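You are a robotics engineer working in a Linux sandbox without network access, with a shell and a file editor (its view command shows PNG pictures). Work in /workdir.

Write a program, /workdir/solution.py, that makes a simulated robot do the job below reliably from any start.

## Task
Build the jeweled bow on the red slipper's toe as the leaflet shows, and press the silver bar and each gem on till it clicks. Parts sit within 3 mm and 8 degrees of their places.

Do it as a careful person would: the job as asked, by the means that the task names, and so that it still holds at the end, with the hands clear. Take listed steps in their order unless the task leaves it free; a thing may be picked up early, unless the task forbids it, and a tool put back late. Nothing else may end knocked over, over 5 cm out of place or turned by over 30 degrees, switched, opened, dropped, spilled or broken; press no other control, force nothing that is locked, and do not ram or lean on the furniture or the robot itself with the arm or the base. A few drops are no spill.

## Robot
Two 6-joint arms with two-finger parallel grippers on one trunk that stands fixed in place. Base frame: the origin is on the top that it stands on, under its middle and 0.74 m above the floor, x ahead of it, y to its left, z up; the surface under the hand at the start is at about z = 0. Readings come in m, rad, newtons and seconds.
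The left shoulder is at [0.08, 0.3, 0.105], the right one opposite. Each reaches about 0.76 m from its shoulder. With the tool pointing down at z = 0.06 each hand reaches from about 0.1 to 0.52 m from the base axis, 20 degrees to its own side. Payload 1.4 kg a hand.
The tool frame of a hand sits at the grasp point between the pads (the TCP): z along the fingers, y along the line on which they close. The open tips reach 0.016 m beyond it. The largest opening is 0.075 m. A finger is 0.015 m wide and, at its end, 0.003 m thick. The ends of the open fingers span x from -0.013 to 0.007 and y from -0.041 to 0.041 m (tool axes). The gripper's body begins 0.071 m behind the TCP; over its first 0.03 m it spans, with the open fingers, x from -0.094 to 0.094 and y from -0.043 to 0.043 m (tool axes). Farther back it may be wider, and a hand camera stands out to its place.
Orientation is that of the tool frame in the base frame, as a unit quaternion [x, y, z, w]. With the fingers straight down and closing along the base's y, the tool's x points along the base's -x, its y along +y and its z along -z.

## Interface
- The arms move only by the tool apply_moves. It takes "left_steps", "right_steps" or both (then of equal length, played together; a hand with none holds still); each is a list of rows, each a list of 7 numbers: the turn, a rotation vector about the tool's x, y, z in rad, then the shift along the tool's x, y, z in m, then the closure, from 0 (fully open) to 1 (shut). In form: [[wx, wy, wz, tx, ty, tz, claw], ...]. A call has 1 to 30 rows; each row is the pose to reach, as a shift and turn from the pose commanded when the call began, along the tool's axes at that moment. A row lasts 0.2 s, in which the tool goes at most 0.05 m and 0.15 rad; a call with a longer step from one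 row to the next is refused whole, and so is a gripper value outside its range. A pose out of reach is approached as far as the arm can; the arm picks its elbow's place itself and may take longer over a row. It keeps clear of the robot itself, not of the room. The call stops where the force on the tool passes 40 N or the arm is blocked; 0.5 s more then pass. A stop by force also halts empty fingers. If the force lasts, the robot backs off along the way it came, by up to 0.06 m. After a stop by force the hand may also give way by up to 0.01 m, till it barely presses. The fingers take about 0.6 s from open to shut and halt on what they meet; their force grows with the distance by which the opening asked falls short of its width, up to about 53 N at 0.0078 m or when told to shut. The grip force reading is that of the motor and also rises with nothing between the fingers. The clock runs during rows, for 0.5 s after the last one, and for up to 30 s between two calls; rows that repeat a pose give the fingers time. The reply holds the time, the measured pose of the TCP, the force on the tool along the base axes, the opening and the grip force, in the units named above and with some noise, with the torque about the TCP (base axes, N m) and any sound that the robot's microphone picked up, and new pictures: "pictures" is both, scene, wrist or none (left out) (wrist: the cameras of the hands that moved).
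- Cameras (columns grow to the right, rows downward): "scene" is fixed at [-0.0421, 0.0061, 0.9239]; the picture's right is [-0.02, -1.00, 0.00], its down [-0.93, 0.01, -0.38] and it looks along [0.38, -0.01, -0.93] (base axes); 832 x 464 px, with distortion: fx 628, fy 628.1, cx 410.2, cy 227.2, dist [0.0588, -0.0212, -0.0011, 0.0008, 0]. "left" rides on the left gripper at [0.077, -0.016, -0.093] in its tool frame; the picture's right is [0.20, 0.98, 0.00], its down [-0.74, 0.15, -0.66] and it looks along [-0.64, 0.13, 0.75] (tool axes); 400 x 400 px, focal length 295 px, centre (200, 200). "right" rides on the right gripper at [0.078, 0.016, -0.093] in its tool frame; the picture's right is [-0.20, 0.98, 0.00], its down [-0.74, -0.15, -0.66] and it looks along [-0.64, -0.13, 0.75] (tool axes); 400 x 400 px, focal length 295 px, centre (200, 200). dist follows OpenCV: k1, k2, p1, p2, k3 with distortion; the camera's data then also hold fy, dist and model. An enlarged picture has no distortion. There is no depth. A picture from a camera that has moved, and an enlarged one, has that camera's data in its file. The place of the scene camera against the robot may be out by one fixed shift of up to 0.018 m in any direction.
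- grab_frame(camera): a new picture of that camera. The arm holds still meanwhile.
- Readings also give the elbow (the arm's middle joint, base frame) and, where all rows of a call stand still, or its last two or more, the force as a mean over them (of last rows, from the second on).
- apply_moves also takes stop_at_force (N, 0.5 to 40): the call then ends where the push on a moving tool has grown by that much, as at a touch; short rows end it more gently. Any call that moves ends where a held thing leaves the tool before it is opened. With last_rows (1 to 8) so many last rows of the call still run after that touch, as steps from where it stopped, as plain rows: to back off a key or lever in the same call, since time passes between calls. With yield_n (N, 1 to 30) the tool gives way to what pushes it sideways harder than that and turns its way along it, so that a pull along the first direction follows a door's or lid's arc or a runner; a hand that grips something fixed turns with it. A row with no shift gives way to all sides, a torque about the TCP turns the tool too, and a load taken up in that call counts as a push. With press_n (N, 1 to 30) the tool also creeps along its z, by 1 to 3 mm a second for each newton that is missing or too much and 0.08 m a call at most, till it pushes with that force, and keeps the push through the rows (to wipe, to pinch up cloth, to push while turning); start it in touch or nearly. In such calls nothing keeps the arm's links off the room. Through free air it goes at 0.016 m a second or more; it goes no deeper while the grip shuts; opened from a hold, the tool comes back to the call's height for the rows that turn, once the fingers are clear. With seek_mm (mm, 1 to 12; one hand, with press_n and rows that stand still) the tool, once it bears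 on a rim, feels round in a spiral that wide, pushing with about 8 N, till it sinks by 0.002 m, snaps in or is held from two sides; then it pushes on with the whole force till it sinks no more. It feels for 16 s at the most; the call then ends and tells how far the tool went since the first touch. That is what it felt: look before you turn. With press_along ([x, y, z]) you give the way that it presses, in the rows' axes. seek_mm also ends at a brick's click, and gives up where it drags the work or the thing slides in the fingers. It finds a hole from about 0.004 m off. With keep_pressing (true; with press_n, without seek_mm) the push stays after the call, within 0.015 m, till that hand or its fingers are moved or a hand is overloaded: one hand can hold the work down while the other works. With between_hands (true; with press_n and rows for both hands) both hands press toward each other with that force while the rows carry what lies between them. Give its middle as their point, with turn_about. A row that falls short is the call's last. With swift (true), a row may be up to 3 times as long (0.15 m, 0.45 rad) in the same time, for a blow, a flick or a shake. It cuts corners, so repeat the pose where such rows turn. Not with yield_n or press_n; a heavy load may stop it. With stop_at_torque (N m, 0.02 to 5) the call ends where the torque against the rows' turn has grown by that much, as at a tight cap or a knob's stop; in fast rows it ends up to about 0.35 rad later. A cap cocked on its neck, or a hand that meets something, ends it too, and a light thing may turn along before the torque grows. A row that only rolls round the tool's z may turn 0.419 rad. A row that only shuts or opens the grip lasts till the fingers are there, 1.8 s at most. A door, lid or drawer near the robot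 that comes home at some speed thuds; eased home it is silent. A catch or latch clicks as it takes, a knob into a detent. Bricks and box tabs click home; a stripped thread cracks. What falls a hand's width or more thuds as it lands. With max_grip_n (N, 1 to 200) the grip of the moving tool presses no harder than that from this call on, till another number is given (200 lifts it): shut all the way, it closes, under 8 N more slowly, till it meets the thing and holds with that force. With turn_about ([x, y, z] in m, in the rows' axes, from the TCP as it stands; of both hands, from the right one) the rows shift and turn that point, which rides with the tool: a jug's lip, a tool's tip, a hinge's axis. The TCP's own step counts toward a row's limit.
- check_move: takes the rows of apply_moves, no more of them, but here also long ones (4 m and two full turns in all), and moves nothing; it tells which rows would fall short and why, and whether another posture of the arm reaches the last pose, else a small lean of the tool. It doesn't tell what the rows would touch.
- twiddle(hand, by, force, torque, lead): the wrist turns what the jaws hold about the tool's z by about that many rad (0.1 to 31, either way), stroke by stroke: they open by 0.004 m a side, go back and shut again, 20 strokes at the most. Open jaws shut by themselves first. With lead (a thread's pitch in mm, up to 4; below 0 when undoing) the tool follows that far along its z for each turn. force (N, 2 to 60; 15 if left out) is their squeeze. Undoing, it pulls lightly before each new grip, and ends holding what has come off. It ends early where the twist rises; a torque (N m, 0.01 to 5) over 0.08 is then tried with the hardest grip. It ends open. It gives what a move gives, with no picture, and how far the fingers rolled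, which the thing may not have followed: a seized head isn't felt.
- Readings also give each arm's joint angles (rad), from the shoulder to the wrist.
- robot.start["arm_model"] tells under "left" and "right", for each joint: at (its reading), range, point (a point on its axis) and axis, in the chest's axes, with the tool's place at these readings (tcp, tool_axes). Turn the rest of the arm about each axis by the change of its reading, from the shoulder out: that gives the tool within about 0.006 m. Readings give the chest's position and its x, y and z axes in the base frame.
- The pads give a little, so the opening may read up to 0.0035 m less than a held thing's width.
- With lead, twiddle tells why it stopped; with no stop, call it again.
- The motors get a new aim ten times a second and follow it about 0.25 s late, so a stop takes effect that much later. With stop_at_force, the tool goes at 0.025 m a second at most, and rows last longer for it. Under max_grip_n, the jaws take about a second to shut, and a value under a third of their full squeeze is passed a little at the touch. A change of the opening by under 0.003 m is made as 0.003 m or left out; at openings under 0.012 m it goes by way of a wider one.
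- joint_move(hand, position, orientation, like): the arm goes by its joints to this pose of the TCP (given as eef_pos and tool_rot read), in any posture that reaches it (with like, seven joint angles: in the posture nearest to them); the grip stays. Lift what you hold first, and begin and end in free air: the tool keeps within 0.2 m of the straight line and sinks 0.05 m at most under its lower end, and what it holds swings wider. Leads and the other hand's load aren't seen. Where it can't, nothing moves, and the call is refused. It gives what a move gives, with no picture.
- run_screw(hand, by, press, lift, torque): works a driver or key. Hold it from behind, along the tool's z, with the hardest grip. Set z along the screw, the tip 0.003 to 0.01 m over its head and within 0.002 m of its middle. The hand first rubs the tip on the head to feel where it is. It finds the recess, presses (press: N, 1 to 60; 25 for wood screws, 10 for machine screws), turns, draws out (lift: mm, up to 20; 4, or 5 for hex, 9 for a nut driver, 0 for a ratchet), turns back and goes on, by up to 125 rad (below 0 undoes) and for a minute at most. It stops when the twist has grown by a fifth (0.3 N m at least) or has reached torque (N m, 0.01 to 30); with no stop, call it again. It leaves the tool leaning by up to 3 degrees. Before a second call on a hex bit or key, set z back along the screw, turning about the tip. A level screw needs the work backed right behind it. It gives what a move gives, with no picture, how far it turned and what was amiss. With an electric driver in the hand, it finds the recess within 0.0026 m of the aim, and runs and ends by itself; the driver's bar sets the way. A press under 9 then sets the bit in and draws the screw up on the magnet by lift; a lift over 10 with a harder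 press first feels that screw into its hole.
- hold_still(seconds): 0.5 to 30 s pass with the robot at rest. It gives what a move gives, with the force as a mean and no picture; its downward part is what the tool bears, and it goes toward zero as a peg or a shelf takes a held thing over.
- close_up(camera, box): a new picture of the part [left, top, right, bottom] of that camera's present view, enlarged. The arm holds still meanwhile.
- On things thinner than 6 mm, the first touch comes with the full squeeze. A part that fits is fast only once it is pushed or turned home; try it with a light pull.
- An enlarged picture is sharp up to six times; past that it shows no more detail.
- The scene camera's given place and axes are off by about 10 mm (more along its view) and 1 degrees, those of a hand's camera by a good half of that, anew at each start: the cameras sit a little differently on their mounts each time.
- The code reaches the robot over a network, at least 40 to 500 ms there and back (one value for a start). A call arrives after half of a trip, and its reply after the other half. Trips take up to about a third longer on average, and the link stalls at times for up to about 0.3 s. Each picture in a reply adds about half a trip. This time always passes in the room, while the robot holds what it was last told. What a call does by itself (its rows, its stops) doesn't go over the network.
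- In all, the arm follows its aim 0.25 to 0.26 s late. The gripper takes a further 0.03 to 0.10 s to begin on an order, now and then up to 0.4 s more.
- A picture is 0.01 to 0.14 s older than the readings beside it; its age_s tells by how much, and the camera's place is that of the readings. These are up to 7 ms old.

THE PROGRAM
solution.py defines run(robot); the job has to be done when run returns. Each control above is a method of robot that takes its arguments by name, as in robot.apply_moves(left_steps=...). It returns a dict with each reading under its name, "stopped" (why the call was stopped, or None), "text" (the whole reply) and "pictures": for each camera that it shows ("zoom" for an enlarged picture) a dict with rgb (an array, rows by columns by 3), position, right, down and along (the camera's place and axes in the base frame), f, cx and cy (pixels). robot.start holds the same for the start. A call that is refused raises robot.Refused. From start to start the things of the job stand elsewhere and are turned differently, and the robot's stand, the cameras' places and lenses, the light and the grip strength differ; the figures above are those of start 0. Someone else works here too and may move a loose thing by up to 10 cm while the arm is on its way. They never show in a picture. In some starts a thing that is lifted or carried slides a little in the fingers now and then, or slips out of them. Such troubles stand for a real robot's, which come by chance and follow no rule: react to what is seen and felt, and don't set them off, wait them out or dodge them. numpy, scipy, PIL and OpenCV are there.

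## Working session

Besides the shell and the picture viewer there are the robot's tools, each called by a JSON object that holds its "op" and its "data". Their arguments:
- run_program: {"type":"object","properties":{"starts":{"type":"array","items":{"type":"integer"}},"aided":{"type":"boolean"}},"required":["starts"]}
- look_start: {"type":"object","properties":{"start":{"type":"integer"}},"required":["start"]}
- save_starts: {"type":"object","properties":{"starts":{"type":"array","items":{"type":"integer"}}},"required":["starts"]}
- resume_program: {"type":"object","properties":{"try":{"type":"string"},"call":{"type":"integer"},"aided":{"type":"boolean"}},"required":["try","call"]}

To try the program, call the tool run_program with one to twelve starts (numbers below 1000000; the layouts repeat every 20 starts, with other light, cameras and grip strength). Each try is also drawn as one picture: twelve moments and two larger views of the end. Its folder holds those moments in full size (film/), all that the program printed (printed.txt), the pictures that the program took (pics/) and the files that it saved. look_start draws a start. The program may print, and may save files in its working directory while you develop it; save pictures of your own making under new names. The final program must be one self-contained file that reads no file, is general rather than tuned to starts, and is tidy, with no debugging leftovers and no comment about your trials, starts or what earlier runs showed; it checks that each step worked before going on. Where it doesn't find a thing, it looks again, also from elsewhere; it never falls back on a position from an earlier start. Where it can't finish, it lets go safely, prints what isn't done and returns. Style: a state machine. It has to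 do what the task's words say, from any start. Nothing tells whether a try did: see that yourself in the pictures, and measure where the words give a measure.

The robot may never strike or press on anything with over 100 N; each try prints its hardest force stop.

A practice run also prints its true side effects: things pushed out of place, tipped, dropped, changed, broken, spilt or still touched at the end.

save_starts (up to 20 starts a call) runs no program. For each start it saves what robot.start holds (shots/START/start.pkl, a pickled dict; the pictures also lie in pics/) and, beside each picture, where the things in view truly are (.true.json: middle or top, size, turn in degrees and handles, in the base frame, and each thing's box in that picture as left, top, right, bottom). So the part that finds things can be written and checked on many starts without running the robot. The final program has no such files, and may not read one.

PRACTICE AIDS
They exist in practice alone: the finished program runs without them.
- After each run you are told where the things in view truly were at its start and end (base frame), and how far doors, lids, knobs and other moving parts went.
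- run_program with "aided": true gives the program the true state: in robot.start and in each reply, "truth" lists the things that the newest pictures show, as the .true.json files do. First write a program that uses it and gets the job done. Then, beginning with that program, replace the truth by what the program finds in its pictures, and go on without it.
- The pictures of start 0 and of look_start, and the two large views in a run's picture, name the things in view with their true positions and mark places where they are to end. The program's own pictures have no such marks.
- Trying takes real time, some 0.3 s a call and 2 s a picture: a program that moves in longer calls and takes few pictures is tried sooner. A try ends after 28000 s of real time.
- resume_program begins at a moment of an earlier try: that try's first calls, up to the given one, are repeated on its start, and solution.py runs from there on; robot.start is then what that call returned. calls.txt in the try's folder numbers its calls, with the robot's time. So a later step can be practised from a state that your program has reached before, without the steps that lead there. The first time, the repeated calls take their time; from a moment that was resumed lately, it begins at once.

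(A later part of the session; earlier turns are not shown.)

{"op": "run_program", "data": {"starts": [1], "aided": true}}

```text
start 1: the program ran to its end; ended at 3 s after 6 calls; force stops 0; side effects: none; picture: runs/002_start1/film.png
truly, at the start (base frame, m): ribbon tail piece middle [0.295, 0.285, 0.023], turned -90.0 degrees; large bow middle [0.425, 0.35, 0.024], turned -90.0 degrees; small bow middle [0.435, -0.03, 0.023], turned -90.0 degrees; setting bar middle [0.31, 0.38, 0.024], turned 0.0 degrees; square gem middle [0.464, 0.072, 0.018], turned -28.0 degrees; round gem middle [0.374, -0.11, 0.018], turned 36.0 degrees; round gem middle [0.256, -0.074, 0.021], turned 160.0 degrees; round gem middle [0.232, -0.037, 0.006], turned -79.0 degrees; round gem middle [0.376, 0.034, 0.018], turned 90.0 degrees; flat glitter slipper middle [0.36, 0.16, 0.048], turned -90.0 degrees; bow work board middle [0.36, 0.16, 0.014], turned -90.0 degrees; bow leaflet middle [0.611, 0.13, 0.133], turned -92.0 degrees
truly, at the end (base frame, m): ribbon tail piece middle [0.295, 0.285, 0.023], turned -90.0 degrees; large bow middle [0.425, 0.35, 0.024], turned -90.0 degrees; small bow middle [0.435, -0.03, 0.023], turned -90.0 degrees; setting bar middle [0.31, 0.38, 0.024], turned 0.0 degrees; square gem middle [0.464, 0.072, 0.018], turned -28.0 degrees; round gem middle [0.374, -0.11, 0.018], turned 36.0 degrees; round gem middle [0.256, -0.074, 0.021], turned 160.0 degrees; round gem middle [0.232, -0.037, 0.006], turned -79.0 degrees; round gem middle [0.376, 0.034, 0.018], turned 90.0 degrees; flat glitter slipper middle [0.36, 0.16, 0.048], turned -90.0 degrees; bow work board middle [0.36, 0.16, 0.014], turned -90.0 degrees; bow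 leaflet middle [0.611, 0.13, 0.133], turned -92.0 degrees
2], 'yaw': 160.0, 'tilt': 0, 'foot_top_z': [0.015, 0.028]}, {'name': 'round gem', 'centre': [0.232, -0.037, 0.006], 'size': [0.013, 0.013, 0.012], 'yaw': -79.0, 'tilt': 90, 'foot_top_z': [-0.002, 0.014]}, {'name': 'round gem', 'centre': [0.376, 0.034, 0.018], 'size': [0.013, 0.013, 0.012], 'yaw': 90.0, 'tilt': 90, 'foot_top_z': [0.009, 0.028]}, {'name': 'flat glitter slipper', 'centre': [0.36, 0.16, 0.048], 'size': [0.082, 0.227, 0.072], 'yaw': -90.0, 'tilt': 0, 'foot_top_z': [0.012, 0.084]}, {'name': 'bow work board', 'centre': [0.36, 0.16, 0.014], 'size': [0.56, 0.24, 0.028], 'yaw': -90.0, 'tilt': 0, 'foot_top_z': [0.0, 0.028]}, {'name': 'bow leaflet', 'centre': [0.611, 0.13, 0.133], 'size': [0.42, 0.193, 0.265], 'yaw': -92.0, 'tilt': 0, 'foot_top_z': [0.0, 0.265]}]
leaf0 [470, 10, 600, 130] (461, 832, 3) {'position': array([ 0.0228, -0.3876,  0.8537]), 'right': array([ 0.8982, -0.4396,  0.    ]), 'down': array([-0.342 , -0.6988, -0.6283]), 'along': array([ 0.2762,  0.5643, -0.778 ]), 'f': 2433.0, 'cx': -63.8, 'cy': 834.2, 'age_s': 0.032}
leaf1 [560, 60, 690, 180] (461, 832, 3) {'position': array([ 0.0228, -0.3876,  0.8537]), 'right': array([ 0.8982, -0.4396,  0.    ]), 'down': array([-0.342 , -0.6988, -0.6283]), 'along': array([ 0.2762,  0.5643, -0.778 ]), 'f': 2426.2, 'cx': -405.1, 'cy': 640.2, 'age_s': 0.056}
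leaf2 [640, 110, 770, 230] (461, 832, 3) {'position': array([ 0.0228, -0.3876,  0.8537]), 'right': array([ 0.8982, -0.4396,  0.    ]), 'down': array([-0.342 , -0.6988, -0.6283]), 'along': array([ 0.2762,  0.5643, -0.778 ]), 'f': 2434.7, 'cx': -710.0, 'cy': 449.2, 'age_s': 0.051}
leaf3 [460, 90, 590, 210] (461, 832, 3) {'position': array([ 0.0228, -0.3876,  0.8537]), 'right': array([ 0.8982, -0.4396,  0.    ]), 'down': array([-0.342 , -0.6988, -0.6283]), 'along': array([ 0.2762,  0.5643, -0.778 ]), 'f': 2421.2, 'cx': -24.3, 'cy': 526.5, 'age_s': 0.042}
leaf4 [540, 140, 670, 260] (461, 832, 3) {'position': array([ 0.0228, -0.3876,  0.8537]), 'right': array([ 0.8982, -0.4396,  0.    ]), 'down': array([-0.342 , -0.6988, -0.6283]), 'along': array([ 0.2762,  0.5643, -0.778 ]), 'f': 2421.2, 'cx': -328.9, 'cy': 334.4, 'age_s': 0.033}
leaf5 [620, 190, 750, 310] (461, 832, 3) {'position': array([ 0.0228, -0.3876,  0.8537]), 'right': array([ 0.8982, -0.4396,  0.    ]), 'down': array([-0.342 , -0.6988, -0.6283]), 'along': array([ 0.2762,  0.5643, -0.778 ]), 'f': 2429.6, 'cx': -633.6, 'cy': 142.3, 'age_s': 0.048}
3.87 times; it has an f, cx and cy of its own
```

```bash
cd /workdir; ls -R runs/002_start1 | head -60; cat runs/002_start1/calls.txt; python3 -c "
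from PIL import Image
W=Image.new('RGB',(832*2,461*3))
for i in range(6):
    W.paste(Image.open(f'runs/002_start1/leaf{i}.png'),((i//3)*832,(i%3)*461))
W.save('v.png')
"
```

```text
runs/002_start1:
calls.txt
film
film.png
leaf0.png
leaf1.png
leaf2.png
leaf3.png
leaf4.png
leaf5.png
pics
printed.txt
solution.py

runs/002_start1/film:
00_0s.png
01_0s.png
02_0s.png
03_0s.png
04_0s.png
05_0s.png
06_3s.png
07_3s.png
08_3s.png
09_3s.png
10_3s.png
11_3s.png

runs/002_start1/pics:
000_left.json
000_left.png
000_right.json
000_right.png
000_scene.json
000_scene.png
001_zoom.json
001_zoom.png
002_zoom.json
002_zoom.png
003_zoom.json
003_zoom.png
004_zoom.json
004_zoom.png
005_zoom.json
005_zoom.png
006_zoom.json
006_zoom.png
1 0.1 s close_up
2 0.7 s close_up
3 1.3 s close_up
4 1.9 s close_up
5 2.5 s close_up
6 3.1 s close_up
```

View /workdir/v.png

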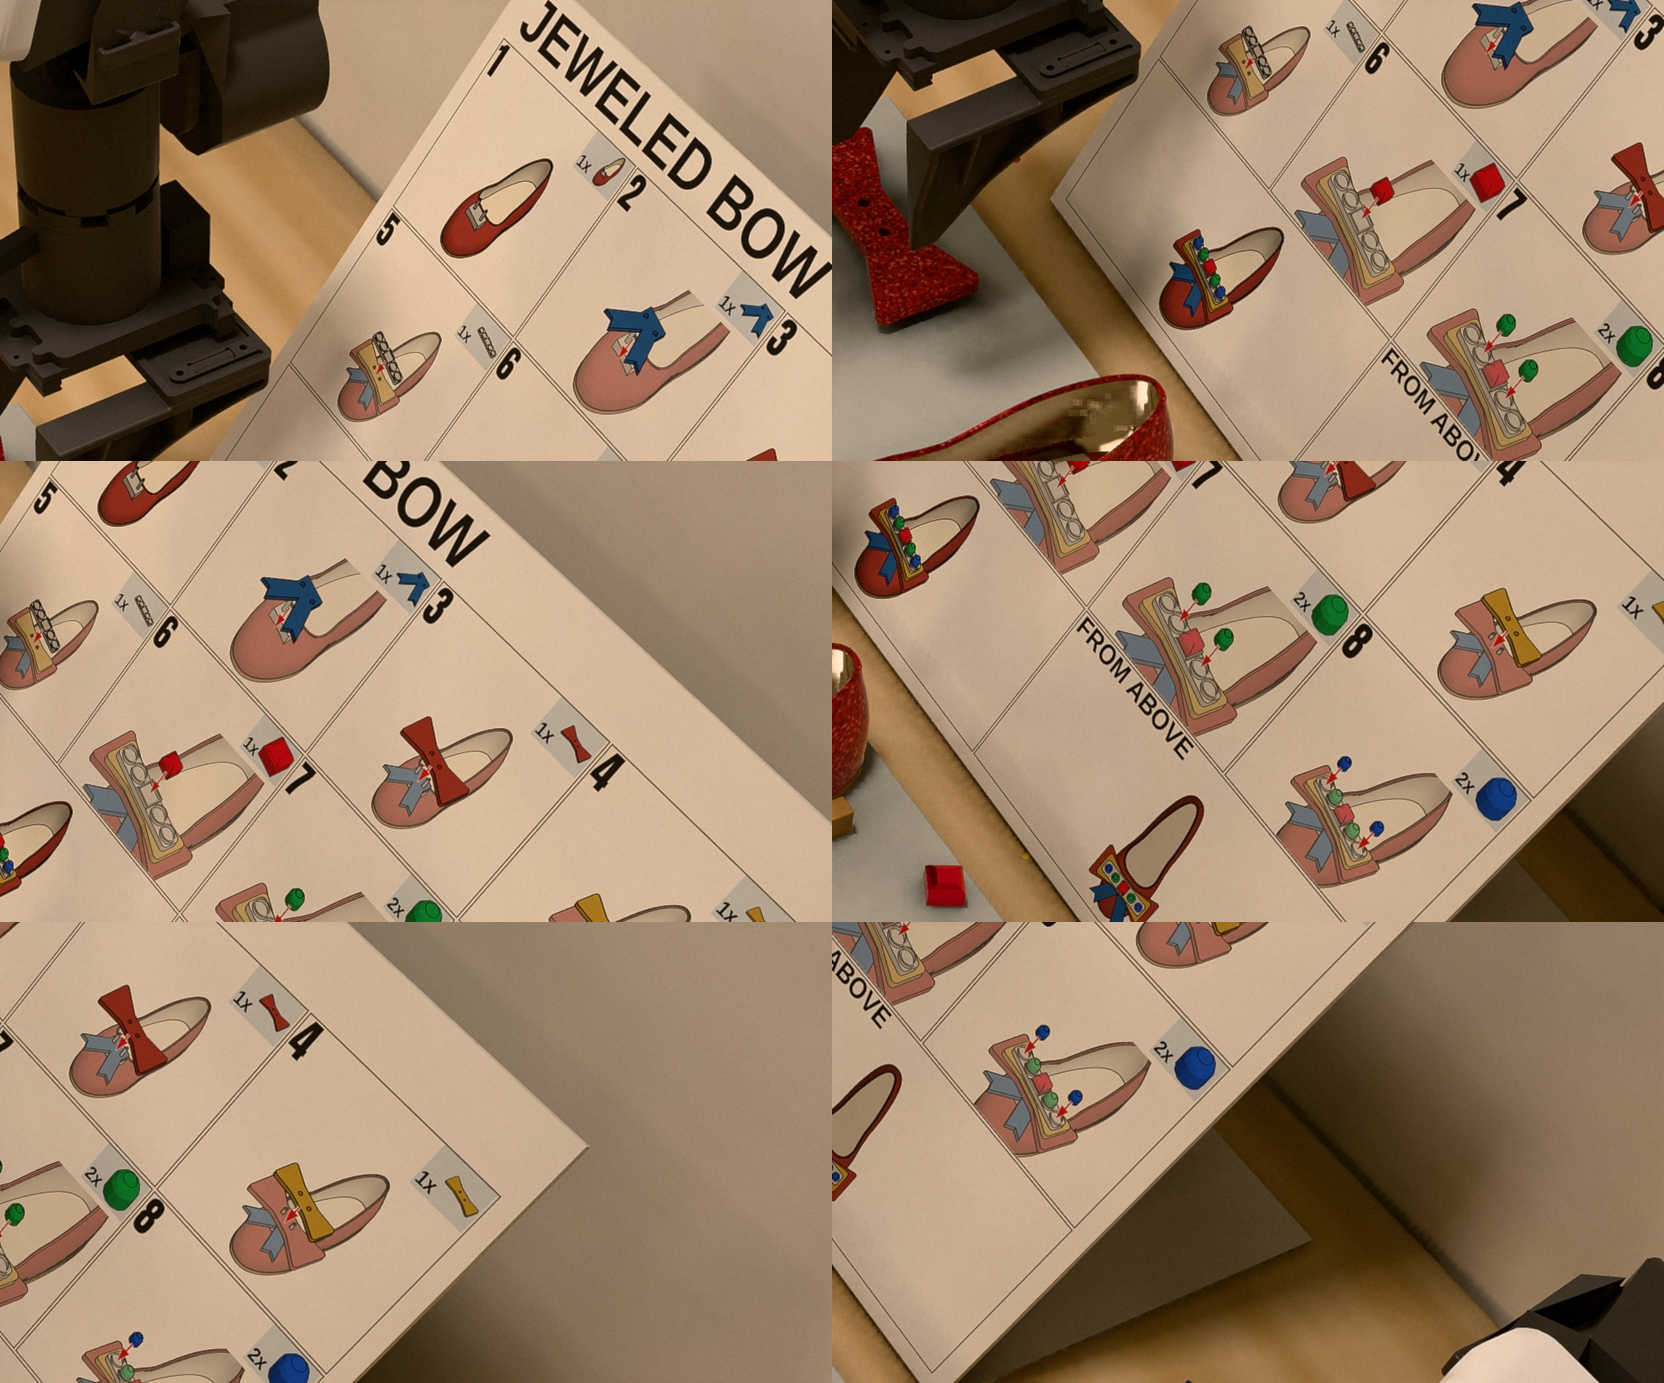

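View /workdir/runs/002_start1/film.png

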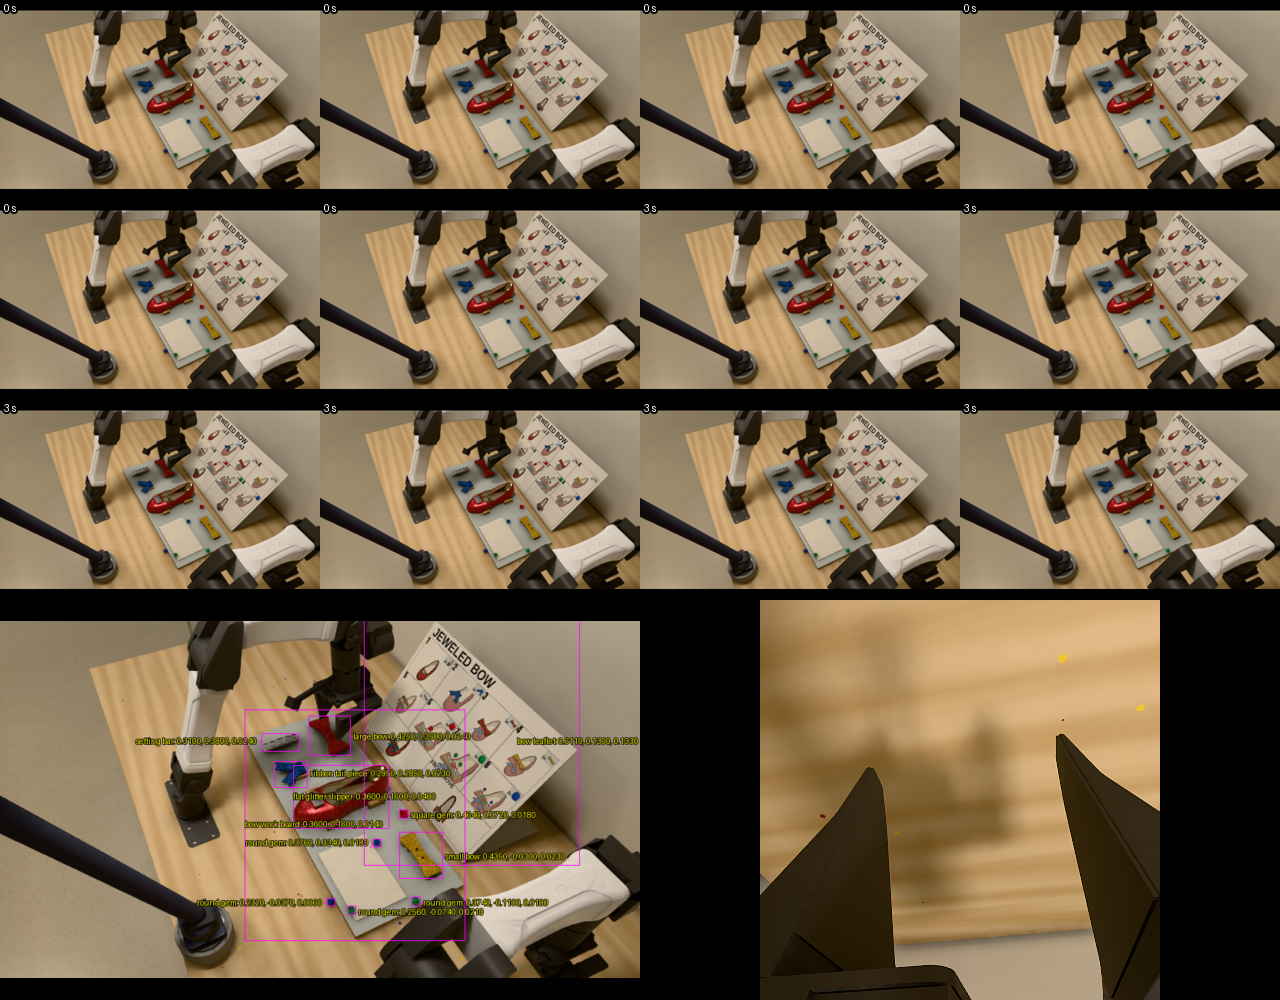

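```bash
cd /workdir; cat > solution.py <<'E'
import numpy as np
from PIL import Image
def run(robot):
    tr=robot.start['truth']
    p=robot.start['pictures']['scene']
    def proj(X):
        d=np.array(X)-p['position']; z=d@p['along']
        return p['cx']+p['f']*(d@p['right'])/z, p['cy']+p['f']*(d@p['down'])/z
    def z(name,X,w=120):
        u,v=proj(X); h=w*464/832
        box=[max(0,u-w/2),max(0,v-h/2),min(832,u+w/2),min(464,v+h/2)]
        r=robot.close_up(camera='scene',box=[int(b) for b in box])
        q=r['pictures']['zoom']
        Image.fromarray(q['rgb']).save(name+'.png')
    n=0
    for t in tr:
        if 'leaflet' in t['name'] or 'board' in t['name']: continue
        c=np.array(t['centre'])
        if 'slipper' in t['name']: c=c+[-0.05,0,0.02]
        z('z%d'%n,c,130 if 'gem' not in t['name'] else 70); n+=1
E
```

```text
(no output)
```

{"op": "run_program", "data": {"starts": [2,0], "aided": true}}

```text
start 2: the program ran to its end; ended at 6 s after 9 calls; force stops 0; side effects: none; picture: runs/003_start2/film.png
truly, at the start (base frame, m): ribbon tail piece middle [0.295, 0.335, 0.023], turned -90.0 degrees; large bow middle [0.425, 0.4, 0.024], turned -90.0 degrees; small bow middle [0.435, 0.02, 0.023], turned -90.0 degrees; setting bar middle [0.31, 0.43, 0.024], turned 0.0 degrees; square gem middle [0.409, 0.286, 0.018], turned -69.0 degrees; round gem middle [0.293, -0.042, 0.021], turned -75.0 degrees; round gem middle [0.326, -0.066, 0.018], turned -170.0 degrees; round gem middle [0.233, -0.019, 0.006], turned -88.0 degrees; flat glitter slipper middle [0.36, 0.21, 0.048], turned -90.0 degrees; bow work board middle [0.36, 0.21, 0.014], turned -90.0 degrees; bow leaflet middle [0.607, 0.225, 0.133], turned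 -86.0 degrees
truly, at the end (base frame, m): ribbon tail piece middle [0.295, 0.335, 0.023], turned -90.0 degrees; large bow middle [0.425, 0.4, 0.024], turned -90.0 degrees; small bow middle [0.435, 0.02, 0.023], turned -90.0 degrees; setting bar middle [0.31, 0.43, 0.024], turned 0.0 degrees; square gem middle [0.409, 0.286, 0.018], turned -69.0 degrees; round gem middle [0.293, -0.042, 0.021], turned -75.0 degrees; round gem middle [0.326, -0.066, 0.018], turned -170.0 degrees; round gem middle [0.233, -0.019, 0.006], turned -88.0 degrees; flat glitter slipper middle [0.36, 0.21, 0.048], turned -90.0 degrees; bow work board middle [0.36, 0.21, 0.014], turned -90.0 degrees; bow leaflet middle [0.607, 0.225, 0.133], turned -86.0 degrees

start 0: the program ran to its end; ended at 3 s after 10 calls; force stops 0; side effects: none; picture: runs/003_start0/film.png
truly, at the start (base frame, m): ribbon tail piece middle [0.295, 0.135, 0.023], turned -90.0 degrees; large bow middle [0.425, 0.2, 0.024], turned -90.0 degrees; small bow middle [0.435, -0.18, 0.023], turned -90.0 degrees; setting bar middle [0.31, 0.23, 0.024], turned 0.0 degrees; square gem middle [0.361, -0.061, 0.018], turned 27.0 degrees; round gem middle [0.225, -0.272, 0.006], turned -150.0 degrees; round gem middle [0.267, -0.159, 0.021], turned 159.0 degrees; round gem middle [0.477, -0.252, 0.018], turned -75.0 degrees; round gem middle [0.471, 0.075, 0.018], turned 159.0 degrees; bow leaflet middle [0.614, 0.104, 0.133], turned -86.0 degrees; flat glitter slipper middle [0.36, 0.01, 0.048], turned -90.0 degrees; bow work board middle [0.36, 0.01, 0.014], turned -90.0 degrees
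truly, at the end (base frame, m): ribbon tail piece middle [0.295, 0.135, 0.023], turned -90.0 degrees; large bow middle [0.425, 0.2, 0.024], turned -90.0 degrees; small bow middle [0.435, -0.18, 0.023], turned -90.0 degrees; setting bar middle [0.31, 0.23, 0.024], turned 0.0 degrees; square gem middle [0.361, -0.061, 0.018], turned 27.0 degrees; round gem middle [0.225, -0.272, 0.006], turned -150.0 degrees; round gem middle [0.267, -0.159, 0.021], turned 159.0 degrees; round gem middle [0.477, -0.252, 0.018], turned -75.0 degrees; round gem middle [0.471, 0.075, 0.018], turned 159.0 degrees; bow leaflet middle [0.614, 0.104, 0.133], turned -86.0 degrees; flat glitter slipper middle [0.36, 0.01, 0.048], turned -90.0 degrees; bow work board middle [0.36, 0.01, 0.014], turned -90.0 degrees
```

```bash
cd /workdir; cat > mont.py <<'E'
import sys
from PIL import Image, ImageDraw
import os
def mont(files,cols,out='v.png',w=None,label=True):
    ims=[Image.open(f).convert('RGB') for f in files]
    if w: ims=[i.resize((w,int(i.height*w/i.width)),Image.LANCZOS) for i in ims]
    W=max(i.width for i in ims); H=max(i.height for i in ims)
    M=Image.new('RGB',(W*cols,H*((len(ims)+cols-1)//cols)))
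    for k,i in enumerate(ims):
        if label: ImageDraw.Draw(i).text((3,3),os.path.basename(files[k]),fill=(255,0,255))
        M.paste(i,((k%cols)*W,(k//cols)*H))
    M.save(out)
if __name__=='__main__':
    mont(sys.argv[4:],int(sys.argv[2]),sys.argv[1],int(sys.argv[3]) or None)
E
python3 mont.py v.png 2 0 runs/003_start2/z{0,1,2,3,4,5,7,8}.png; python3 mont.py v2.png 2 0 runs/003_start0/z{0,1,2,3,4,5,7,9}.png
```

```text
(no output)
```

View /workdir/v.png

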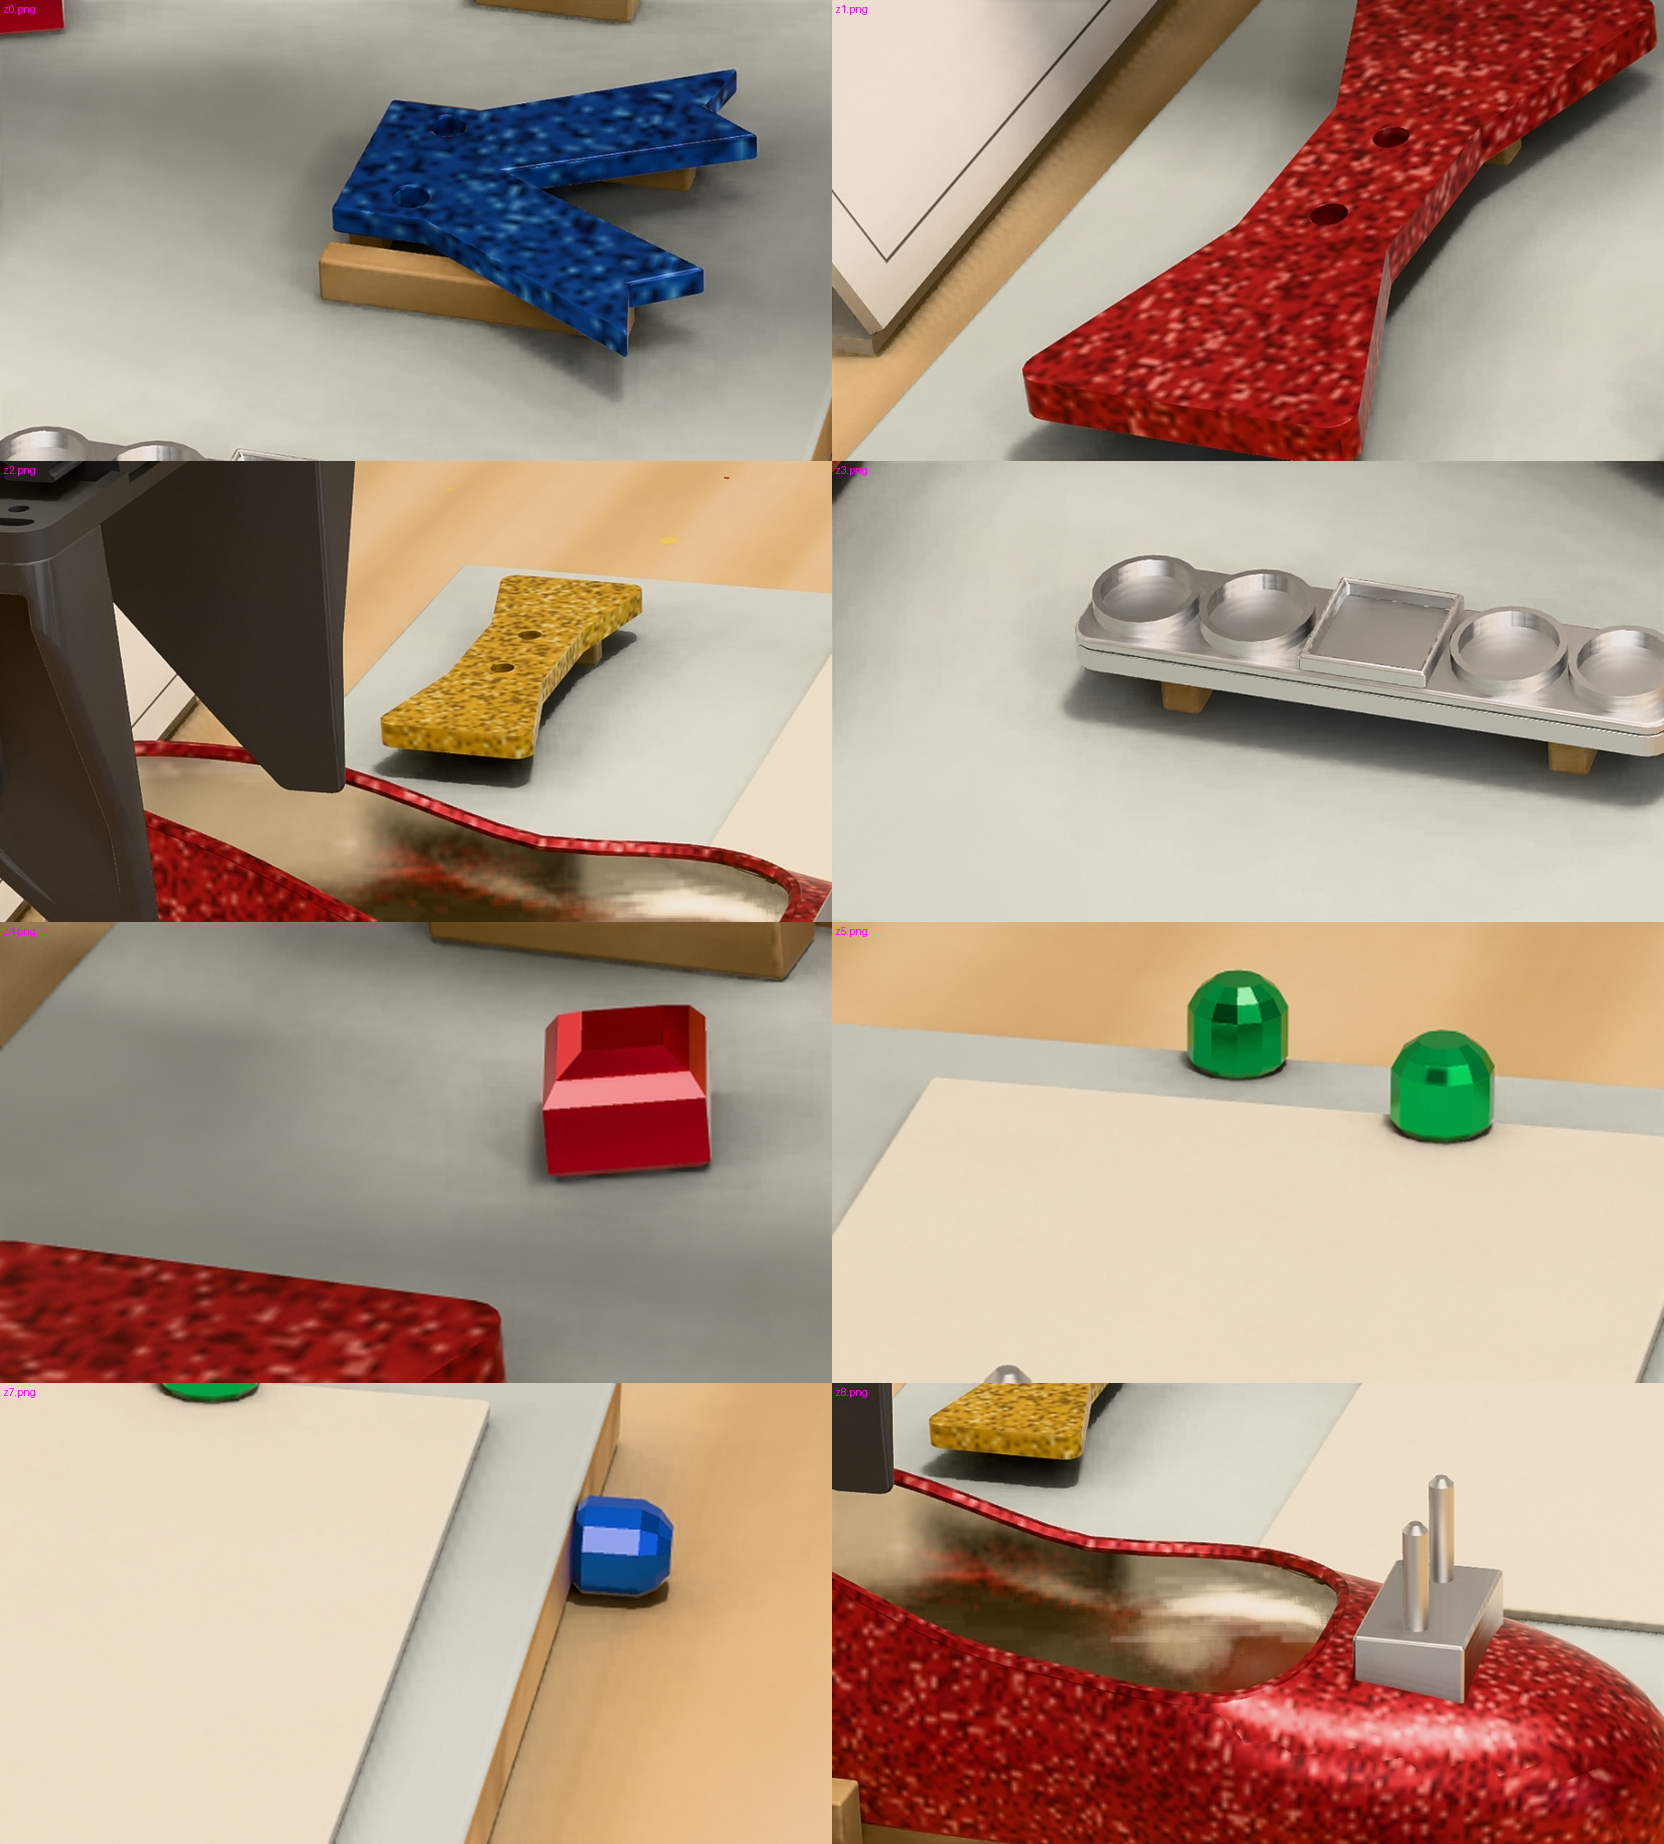

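View /workdir/v2.png

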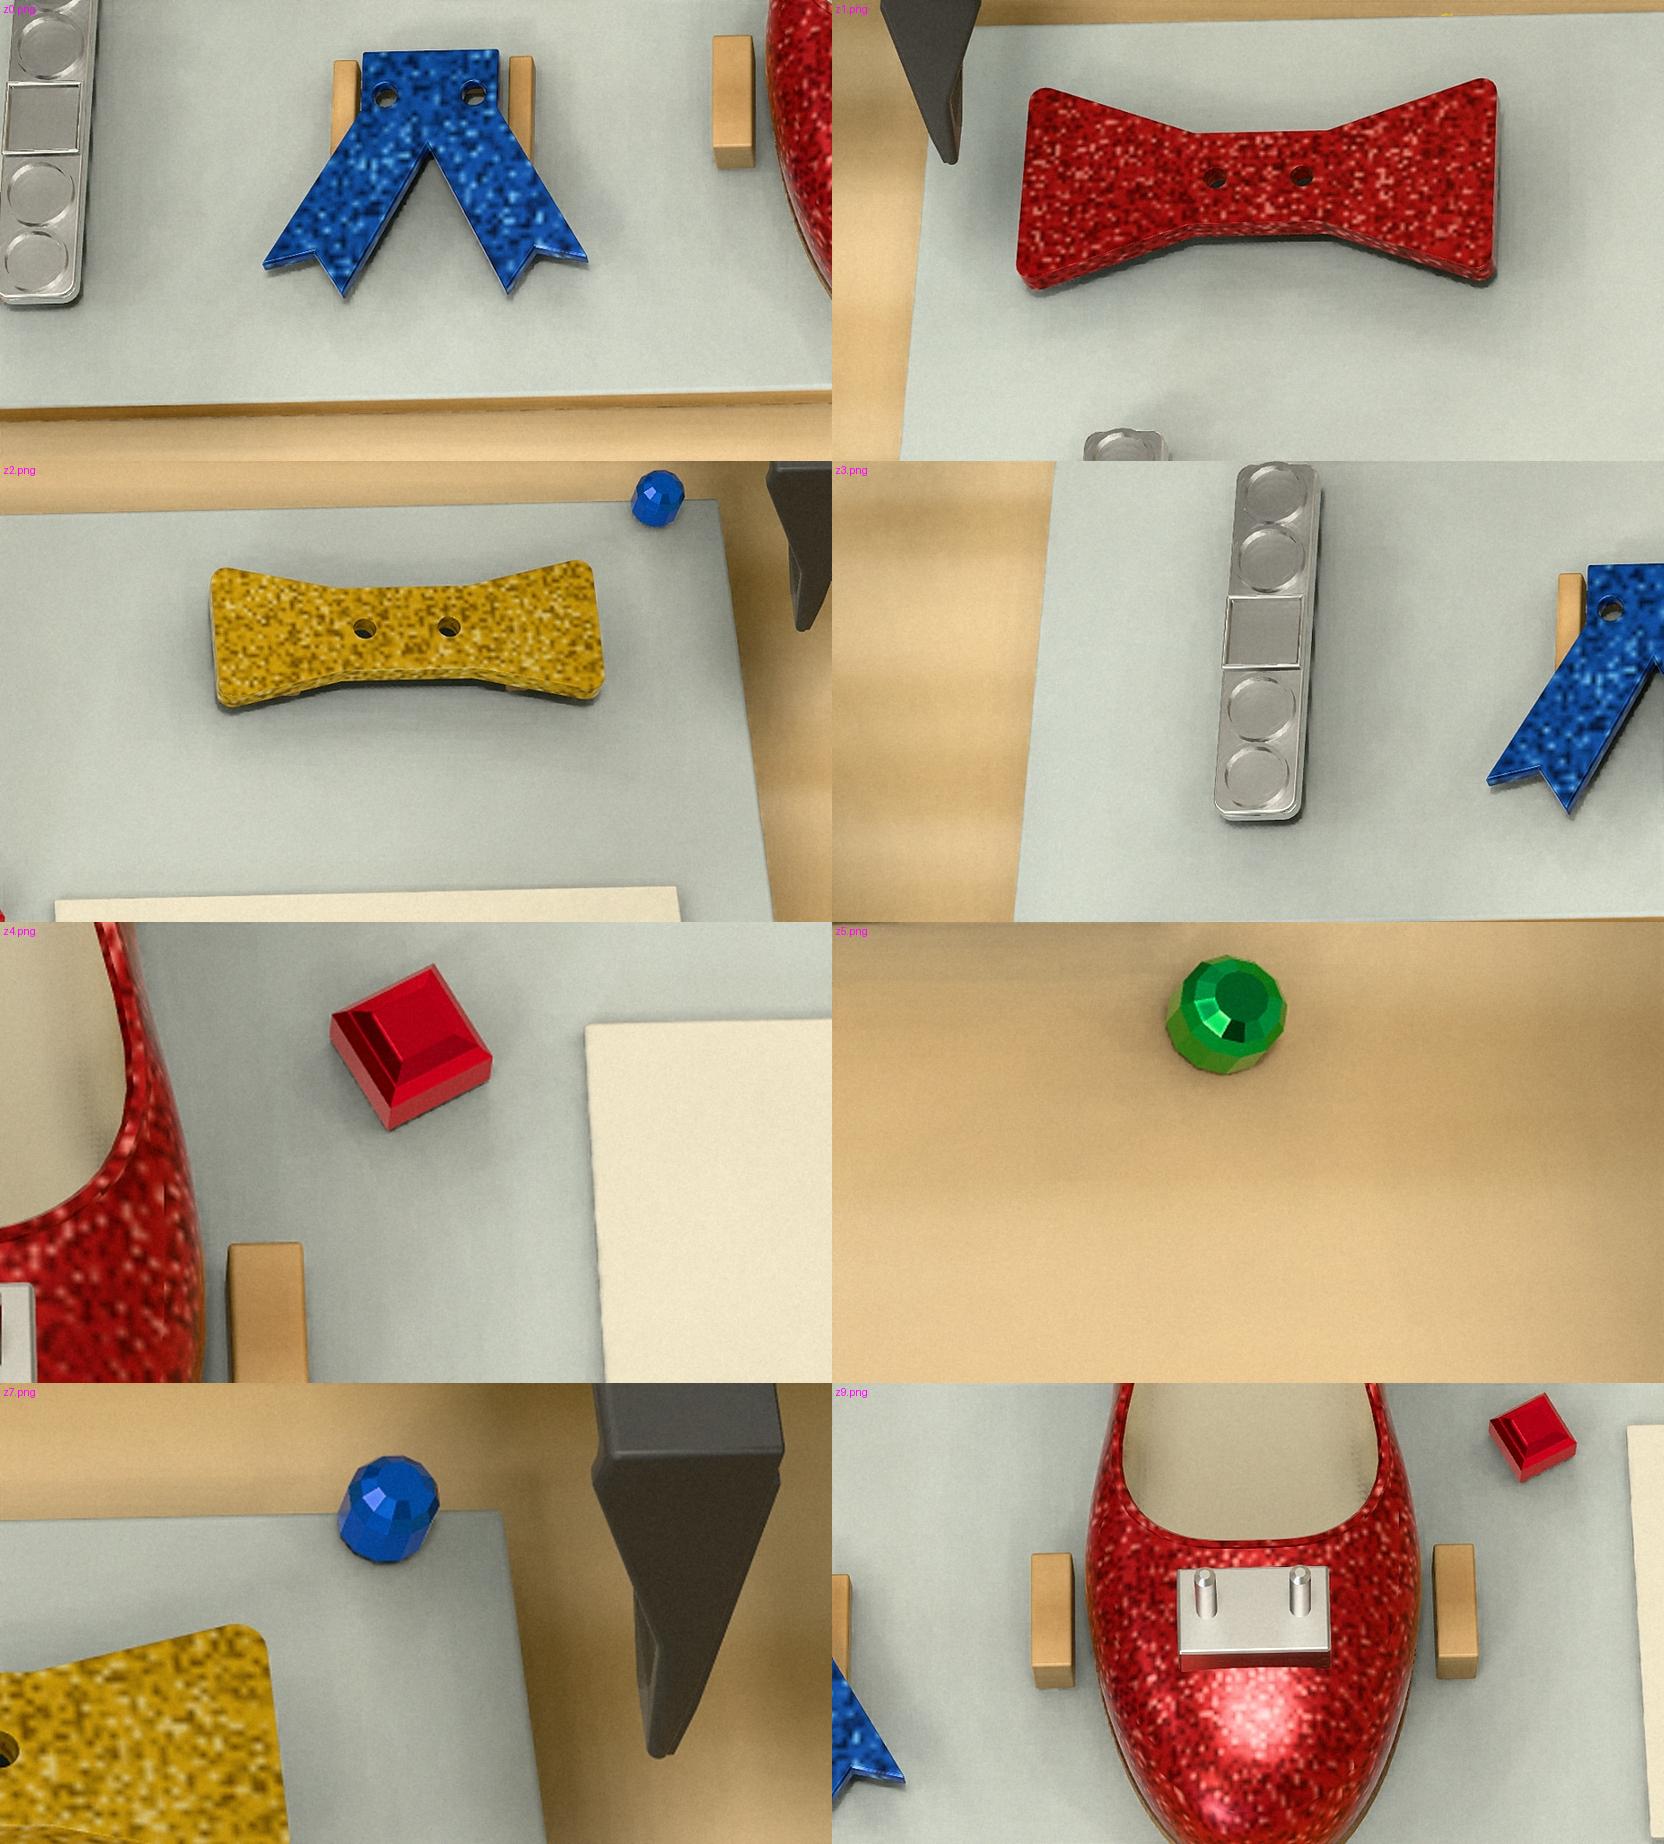

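```bash
cd /workdir; cat > t1.py <<'E'
import pickle,numpy as np
from scipy.spatial.transform import Rotation as Rot
np.set_printoptions(precision=4,suppress=True,linewidth=200)
for s in range(20):
    st=pickle.load(open(f'shots/{s}/start.pkl','rb'))
    for h in ['left','right']:
        p=st['pictures'][h]; R=Rot.from_quat(st[h+'_tool_rot']).as_matrix(); t=np.array(st[h+'_eef_pos'])
        print(s,h,R.T@(p['position']-t),R.T@p['along'],R.T@p['right'],p['f'],p['cx'],p['cy'],p.get('dist'),p['rgb'].shape, st[h+'_width'])
E
python3 t1.py; python3 -c "
from PIL import Image
W=Image.new('RGB',(400*5,400*4))
for i in range(20):
    W.paste(Image.open(f'shots/{i}/pics/000_left.png'),((i%5)*400,(i//5)*400))
W.save('v.png')
"
```

```text
0 left [ 0.0777 -0.0164 -0.0937] [-0.6438  0.1328  0.7537] [0.2026 0.9792 0.0005] 294.6 200.0 200.0 None (400, 400, 3) 0.0751
0 right [ 0.0772  0.0155 -0.0932] [-0.6427 -0.1351  0.7542] [-0.2022  0.9793  0.0031] 294.6 200.0 200.0 None (400, 400, 3) 0.0751
1 left [ 0.0771 -0.0158 -0.0939] [-0.643   0.1318  0.7545] [0.2021 0.9794 0.001 ] 294.6 200.0 200.0 None (400, 400, 3) 0.0749
1 right [ 0.0771  0.0165 -0.0928] [-0.6443 -0.1337  0.753 ] [-0.202   0.9794  0.0011] 294.6 200.0 200.0 None (400, 400, 3) 0.0749
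2 left [ 0.0772 -0.0159 -0.0938] [-0.6423  0.1361  0.7542] [ 0.2054  0.9786 -0.0016] 294.6 200.0 200.0 None (400, 400, 3) 0.075
2 right [ 0.0778  0.0168 -0.0933] [-0.6429 -0.1312  0.7546] [-0.2013  0.9795 -0.0012] 294.6 200.0 200.0 None (400, 400, 3) 0.075
3 left [ 0.0773 -0.0156 -0.0938] [-0.6422  0.1336  0.7548] [ 0.2033  0.9791 -0.0003] 294.6 200.0 200.0 None (400, 400, 3) 0.0749
3 right [ 0.0779  0.017  -0.093 ] [-0.6435 -0.1329  0.7538] [-0.2007  0.9796  0.0014] 294.6 200.0 200.0 None (400, 400, 3) 0.0749
4 left [ 0.0773 -0.0165 -0.094 ] [-0.6421  0.134   0.7547] [ 0.2034  0.9791 -0.0009] 294.6 200.0 200.0 None (400, 400, 3) 0.075
4 right [ 0.0768  0.0167 -0.0931] [-0.6429 -0.133   0.7544] [-0.2009  0.9797  0.0015] 294.6 200.0 200.0 None (400, 400, 3) 0.075
5 left [ 0.077  -0.0161 -0.0936] [-0.6427  0.1322  0.7546] [0.2036 0.979  0.0018] 294.6 200.0 200.0 None (400, 400, 3) 0.0749
5 right [ 0.0718  0.0157 -0.0877] [-0.6415 -0.1336  0.7554] [-0.2037  0.979   0.0001] 294.6 200.0 200.0 None (400, 400, 3) 0.0749
6 left [ 0.0773 -0.0165 -0.0937] [-0.6432  0.135   0.7538] [ 0.2024  0.9793 -0.0029] 294.6 200.0 200.0 None (400, 400, 3) 0.0749
6 right [ 0.0767  0.0161 -0.0933] [-0.6427 -0.132   0.7546] [-0.203   0.9791 -0.0017] 294.6 200.0 200.0 None (400, 400, 3) 0.0749
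7 left [ 0.0778 -0.0165 -0.0938] [-0.6421  0.1322  0.7552] [0.2021 0.9794 0.0004] 294.6 200.0 200.0 None (400, 400, 3) 0.0749
7 right [ 0.0765  0.0152 -0.0932] [-0.6418 -0.1322  0.7553] [-0.2024  0.9793 -0.0006] 294.6 200.0 200.0 None (400, 400, 3) 0.0749
8 left [ 0.0777 -0.0155 -0.0934] [-0.6436  0.1325  0.7539] [0.2032 0.9791 0.0014] 294.6 200.0 200.0 None (400, 400, 3) 0.075
8 right [ 0.078   0.0165 -0.0933] [-0.6425 -0.1352  0.7542] [-0.2041  0.979   0.0017] 294.6 200.0 200.0 None (400, 400, 3) 0.075
9 left [ 0.0776 -0.0161 -0.0938] [-0.6435  0.1319  0.7541] [0.2009 0.9795 0.0001] 294.6 200.0 200.0 None (400, 400, 3) 0.075
9 right [ 0.0768  0.0159 -0.0932] [-0.644  -0.1326  0.7534] [-0.2044  0.9789 -0.0024] 294.6 200.0 200.0 None (400, 400, 3) 0.075
10 left [ 0.078  -0.0156 -0.0939] [-0.6454  0.1349  0.7519] [ 0.2031  0.9791 -0.0014] 294.6 200.0 200.0 None (400, 400, 3) 0.075
10 right [ 0.0783  0.0155 -0.0932] [-0.6441 -0.1314  0.7536] [-0.202   0.9794 -0.0017] 294.6 200.0 200.0 None (400, 400, 3) 0.075
11 left [ 0.0768 -0.0161 -0.0937] [-0.6432  0.1333  0.7541] [0.203  0.9793 0.0001] 294.6 200.0 200.0 None (400, 400, 3) 0.075
11 right [ 0.0765  0.0169 -0.093 ] [-0.6429 -0.1332  0.7543] [-0.2022  0.9793  0.0006] 294.6 200.0 200.0 None (400, 400, 3) 0.075
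12 left [ 0.0771 -0.0157 -0.094 ] [-0.6425  0.1337  0.7546] [0.2037 0.979  0.    ] 294.6 200.0 200.0 None (400, 400, 3) 0.075
12 right [ 0.0774  0.0167 -0.0931] [-0.6423 -0.1318  0.7549] [-0.2018  0.9794 -0.0006] 294.6 200.0 200.0 None (400, 400, 3) 0.075
13 left [ 0.0774 -0.0156 -0.0936] [-0.6407  0.1339  0.7561] [ 0.203   0.9792 -0.0014] 294.6 200.0 200.0 None (400, 400, 3) 0.0749
13 right [ 0.0781  0.0164 -0.0935] [-0.6416 -0.1316  0.7557] [-0.2008  0.9796  0.0002] 294.6 200.0 200.0 None (400, 400, 3) 0.0749
14 left [ 0.077  -0.0161 -0.0938] [-0.6439  0.1321  0.7536] [0.2013 0.9795 0.0002] 294.6 200.0 200.0 None (400, 400, 3) 0.075
14 right [ 0.0767  0.0165 -0.093 ] [-0.644  -0.1351  0.753 ] [-0.2051  0.9787  0.    ] 294.6 200.0 200.0 None (400, 400, 3) 0.075
15 left [ 0.078  -0.0159 -0.0934] [-0.6443  0.133   0.7531] [ 0.201   0.9797 -0.0012] 294.6 200.0 200.0 None (400, 400, 3) 0.075
15 right [ 0.0764  0.0153 -0.0917] [-0.6444 -0.1349  0.7527] [-0.2036  0.979   0.0011] 294.6 200.0 200.0 None (400, 400, 3) 0.075
16 left [ 0.0769 -0.0159 -0.0937] [-0.6429  0.1351  0.7538] [ 0.2038  0.979  -0.0017] 294.6 200.0 200.0 None (400, 400, 3) 0.075
16 right [ 0.0776  0.0168 -0.0931] [-0.6426 -0.1319  0.7548] [-0.2032  0.9791 -0.0019] 294.6 200.0 200.0 None (400, 400, 3) 0.075
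17 left [ 0.078  -0.0163 -0.0933] [-0.6438  0.1332  0.7535] [ 0.2013  0.9795 -0.001 ] 294.6 200.0 200.0 None (400, 400, 3) 0.0749
17 right [ 0.0776  0.0156 -0.0933] [-0.644  -0.1323  0.7535] [-0.2015  0.9794 -0.0004] 294.6 200.0 200.0 None (400, 400, 3) 0.0749
18 left [ 0.078  -0.0164 -0.0939] [-0.6431  0.1346  0.7539] [ 0.2034  0.9791 -0.0013] 294.6 200.0 200.0 None (400, 400, 3) 0.075
18 right [ 0.0775  0.015  -0.0932] [-0.6435 -0.1317  0.754 ] [-0.2012  0.9796 -0.0006] 294.6 200.0 200.0 None (400, 400, 3) 0.075
19 left [ 0.0782 -0.0161 -0.0938] [-0.6438  0.1332  0.7535] [ 0.2021  0.9793 -0.0004] 294.6 200.0 200.0 None (400, 400, 3) 0.075
19 right [ 0.0778  0.0151 -0.0931] [-0.6428 -0.1321  0.7545] [-0.2032  0.9791 -0.0017] 294.6 200.0 200.0 None (400, 400, 3) 0.075
```

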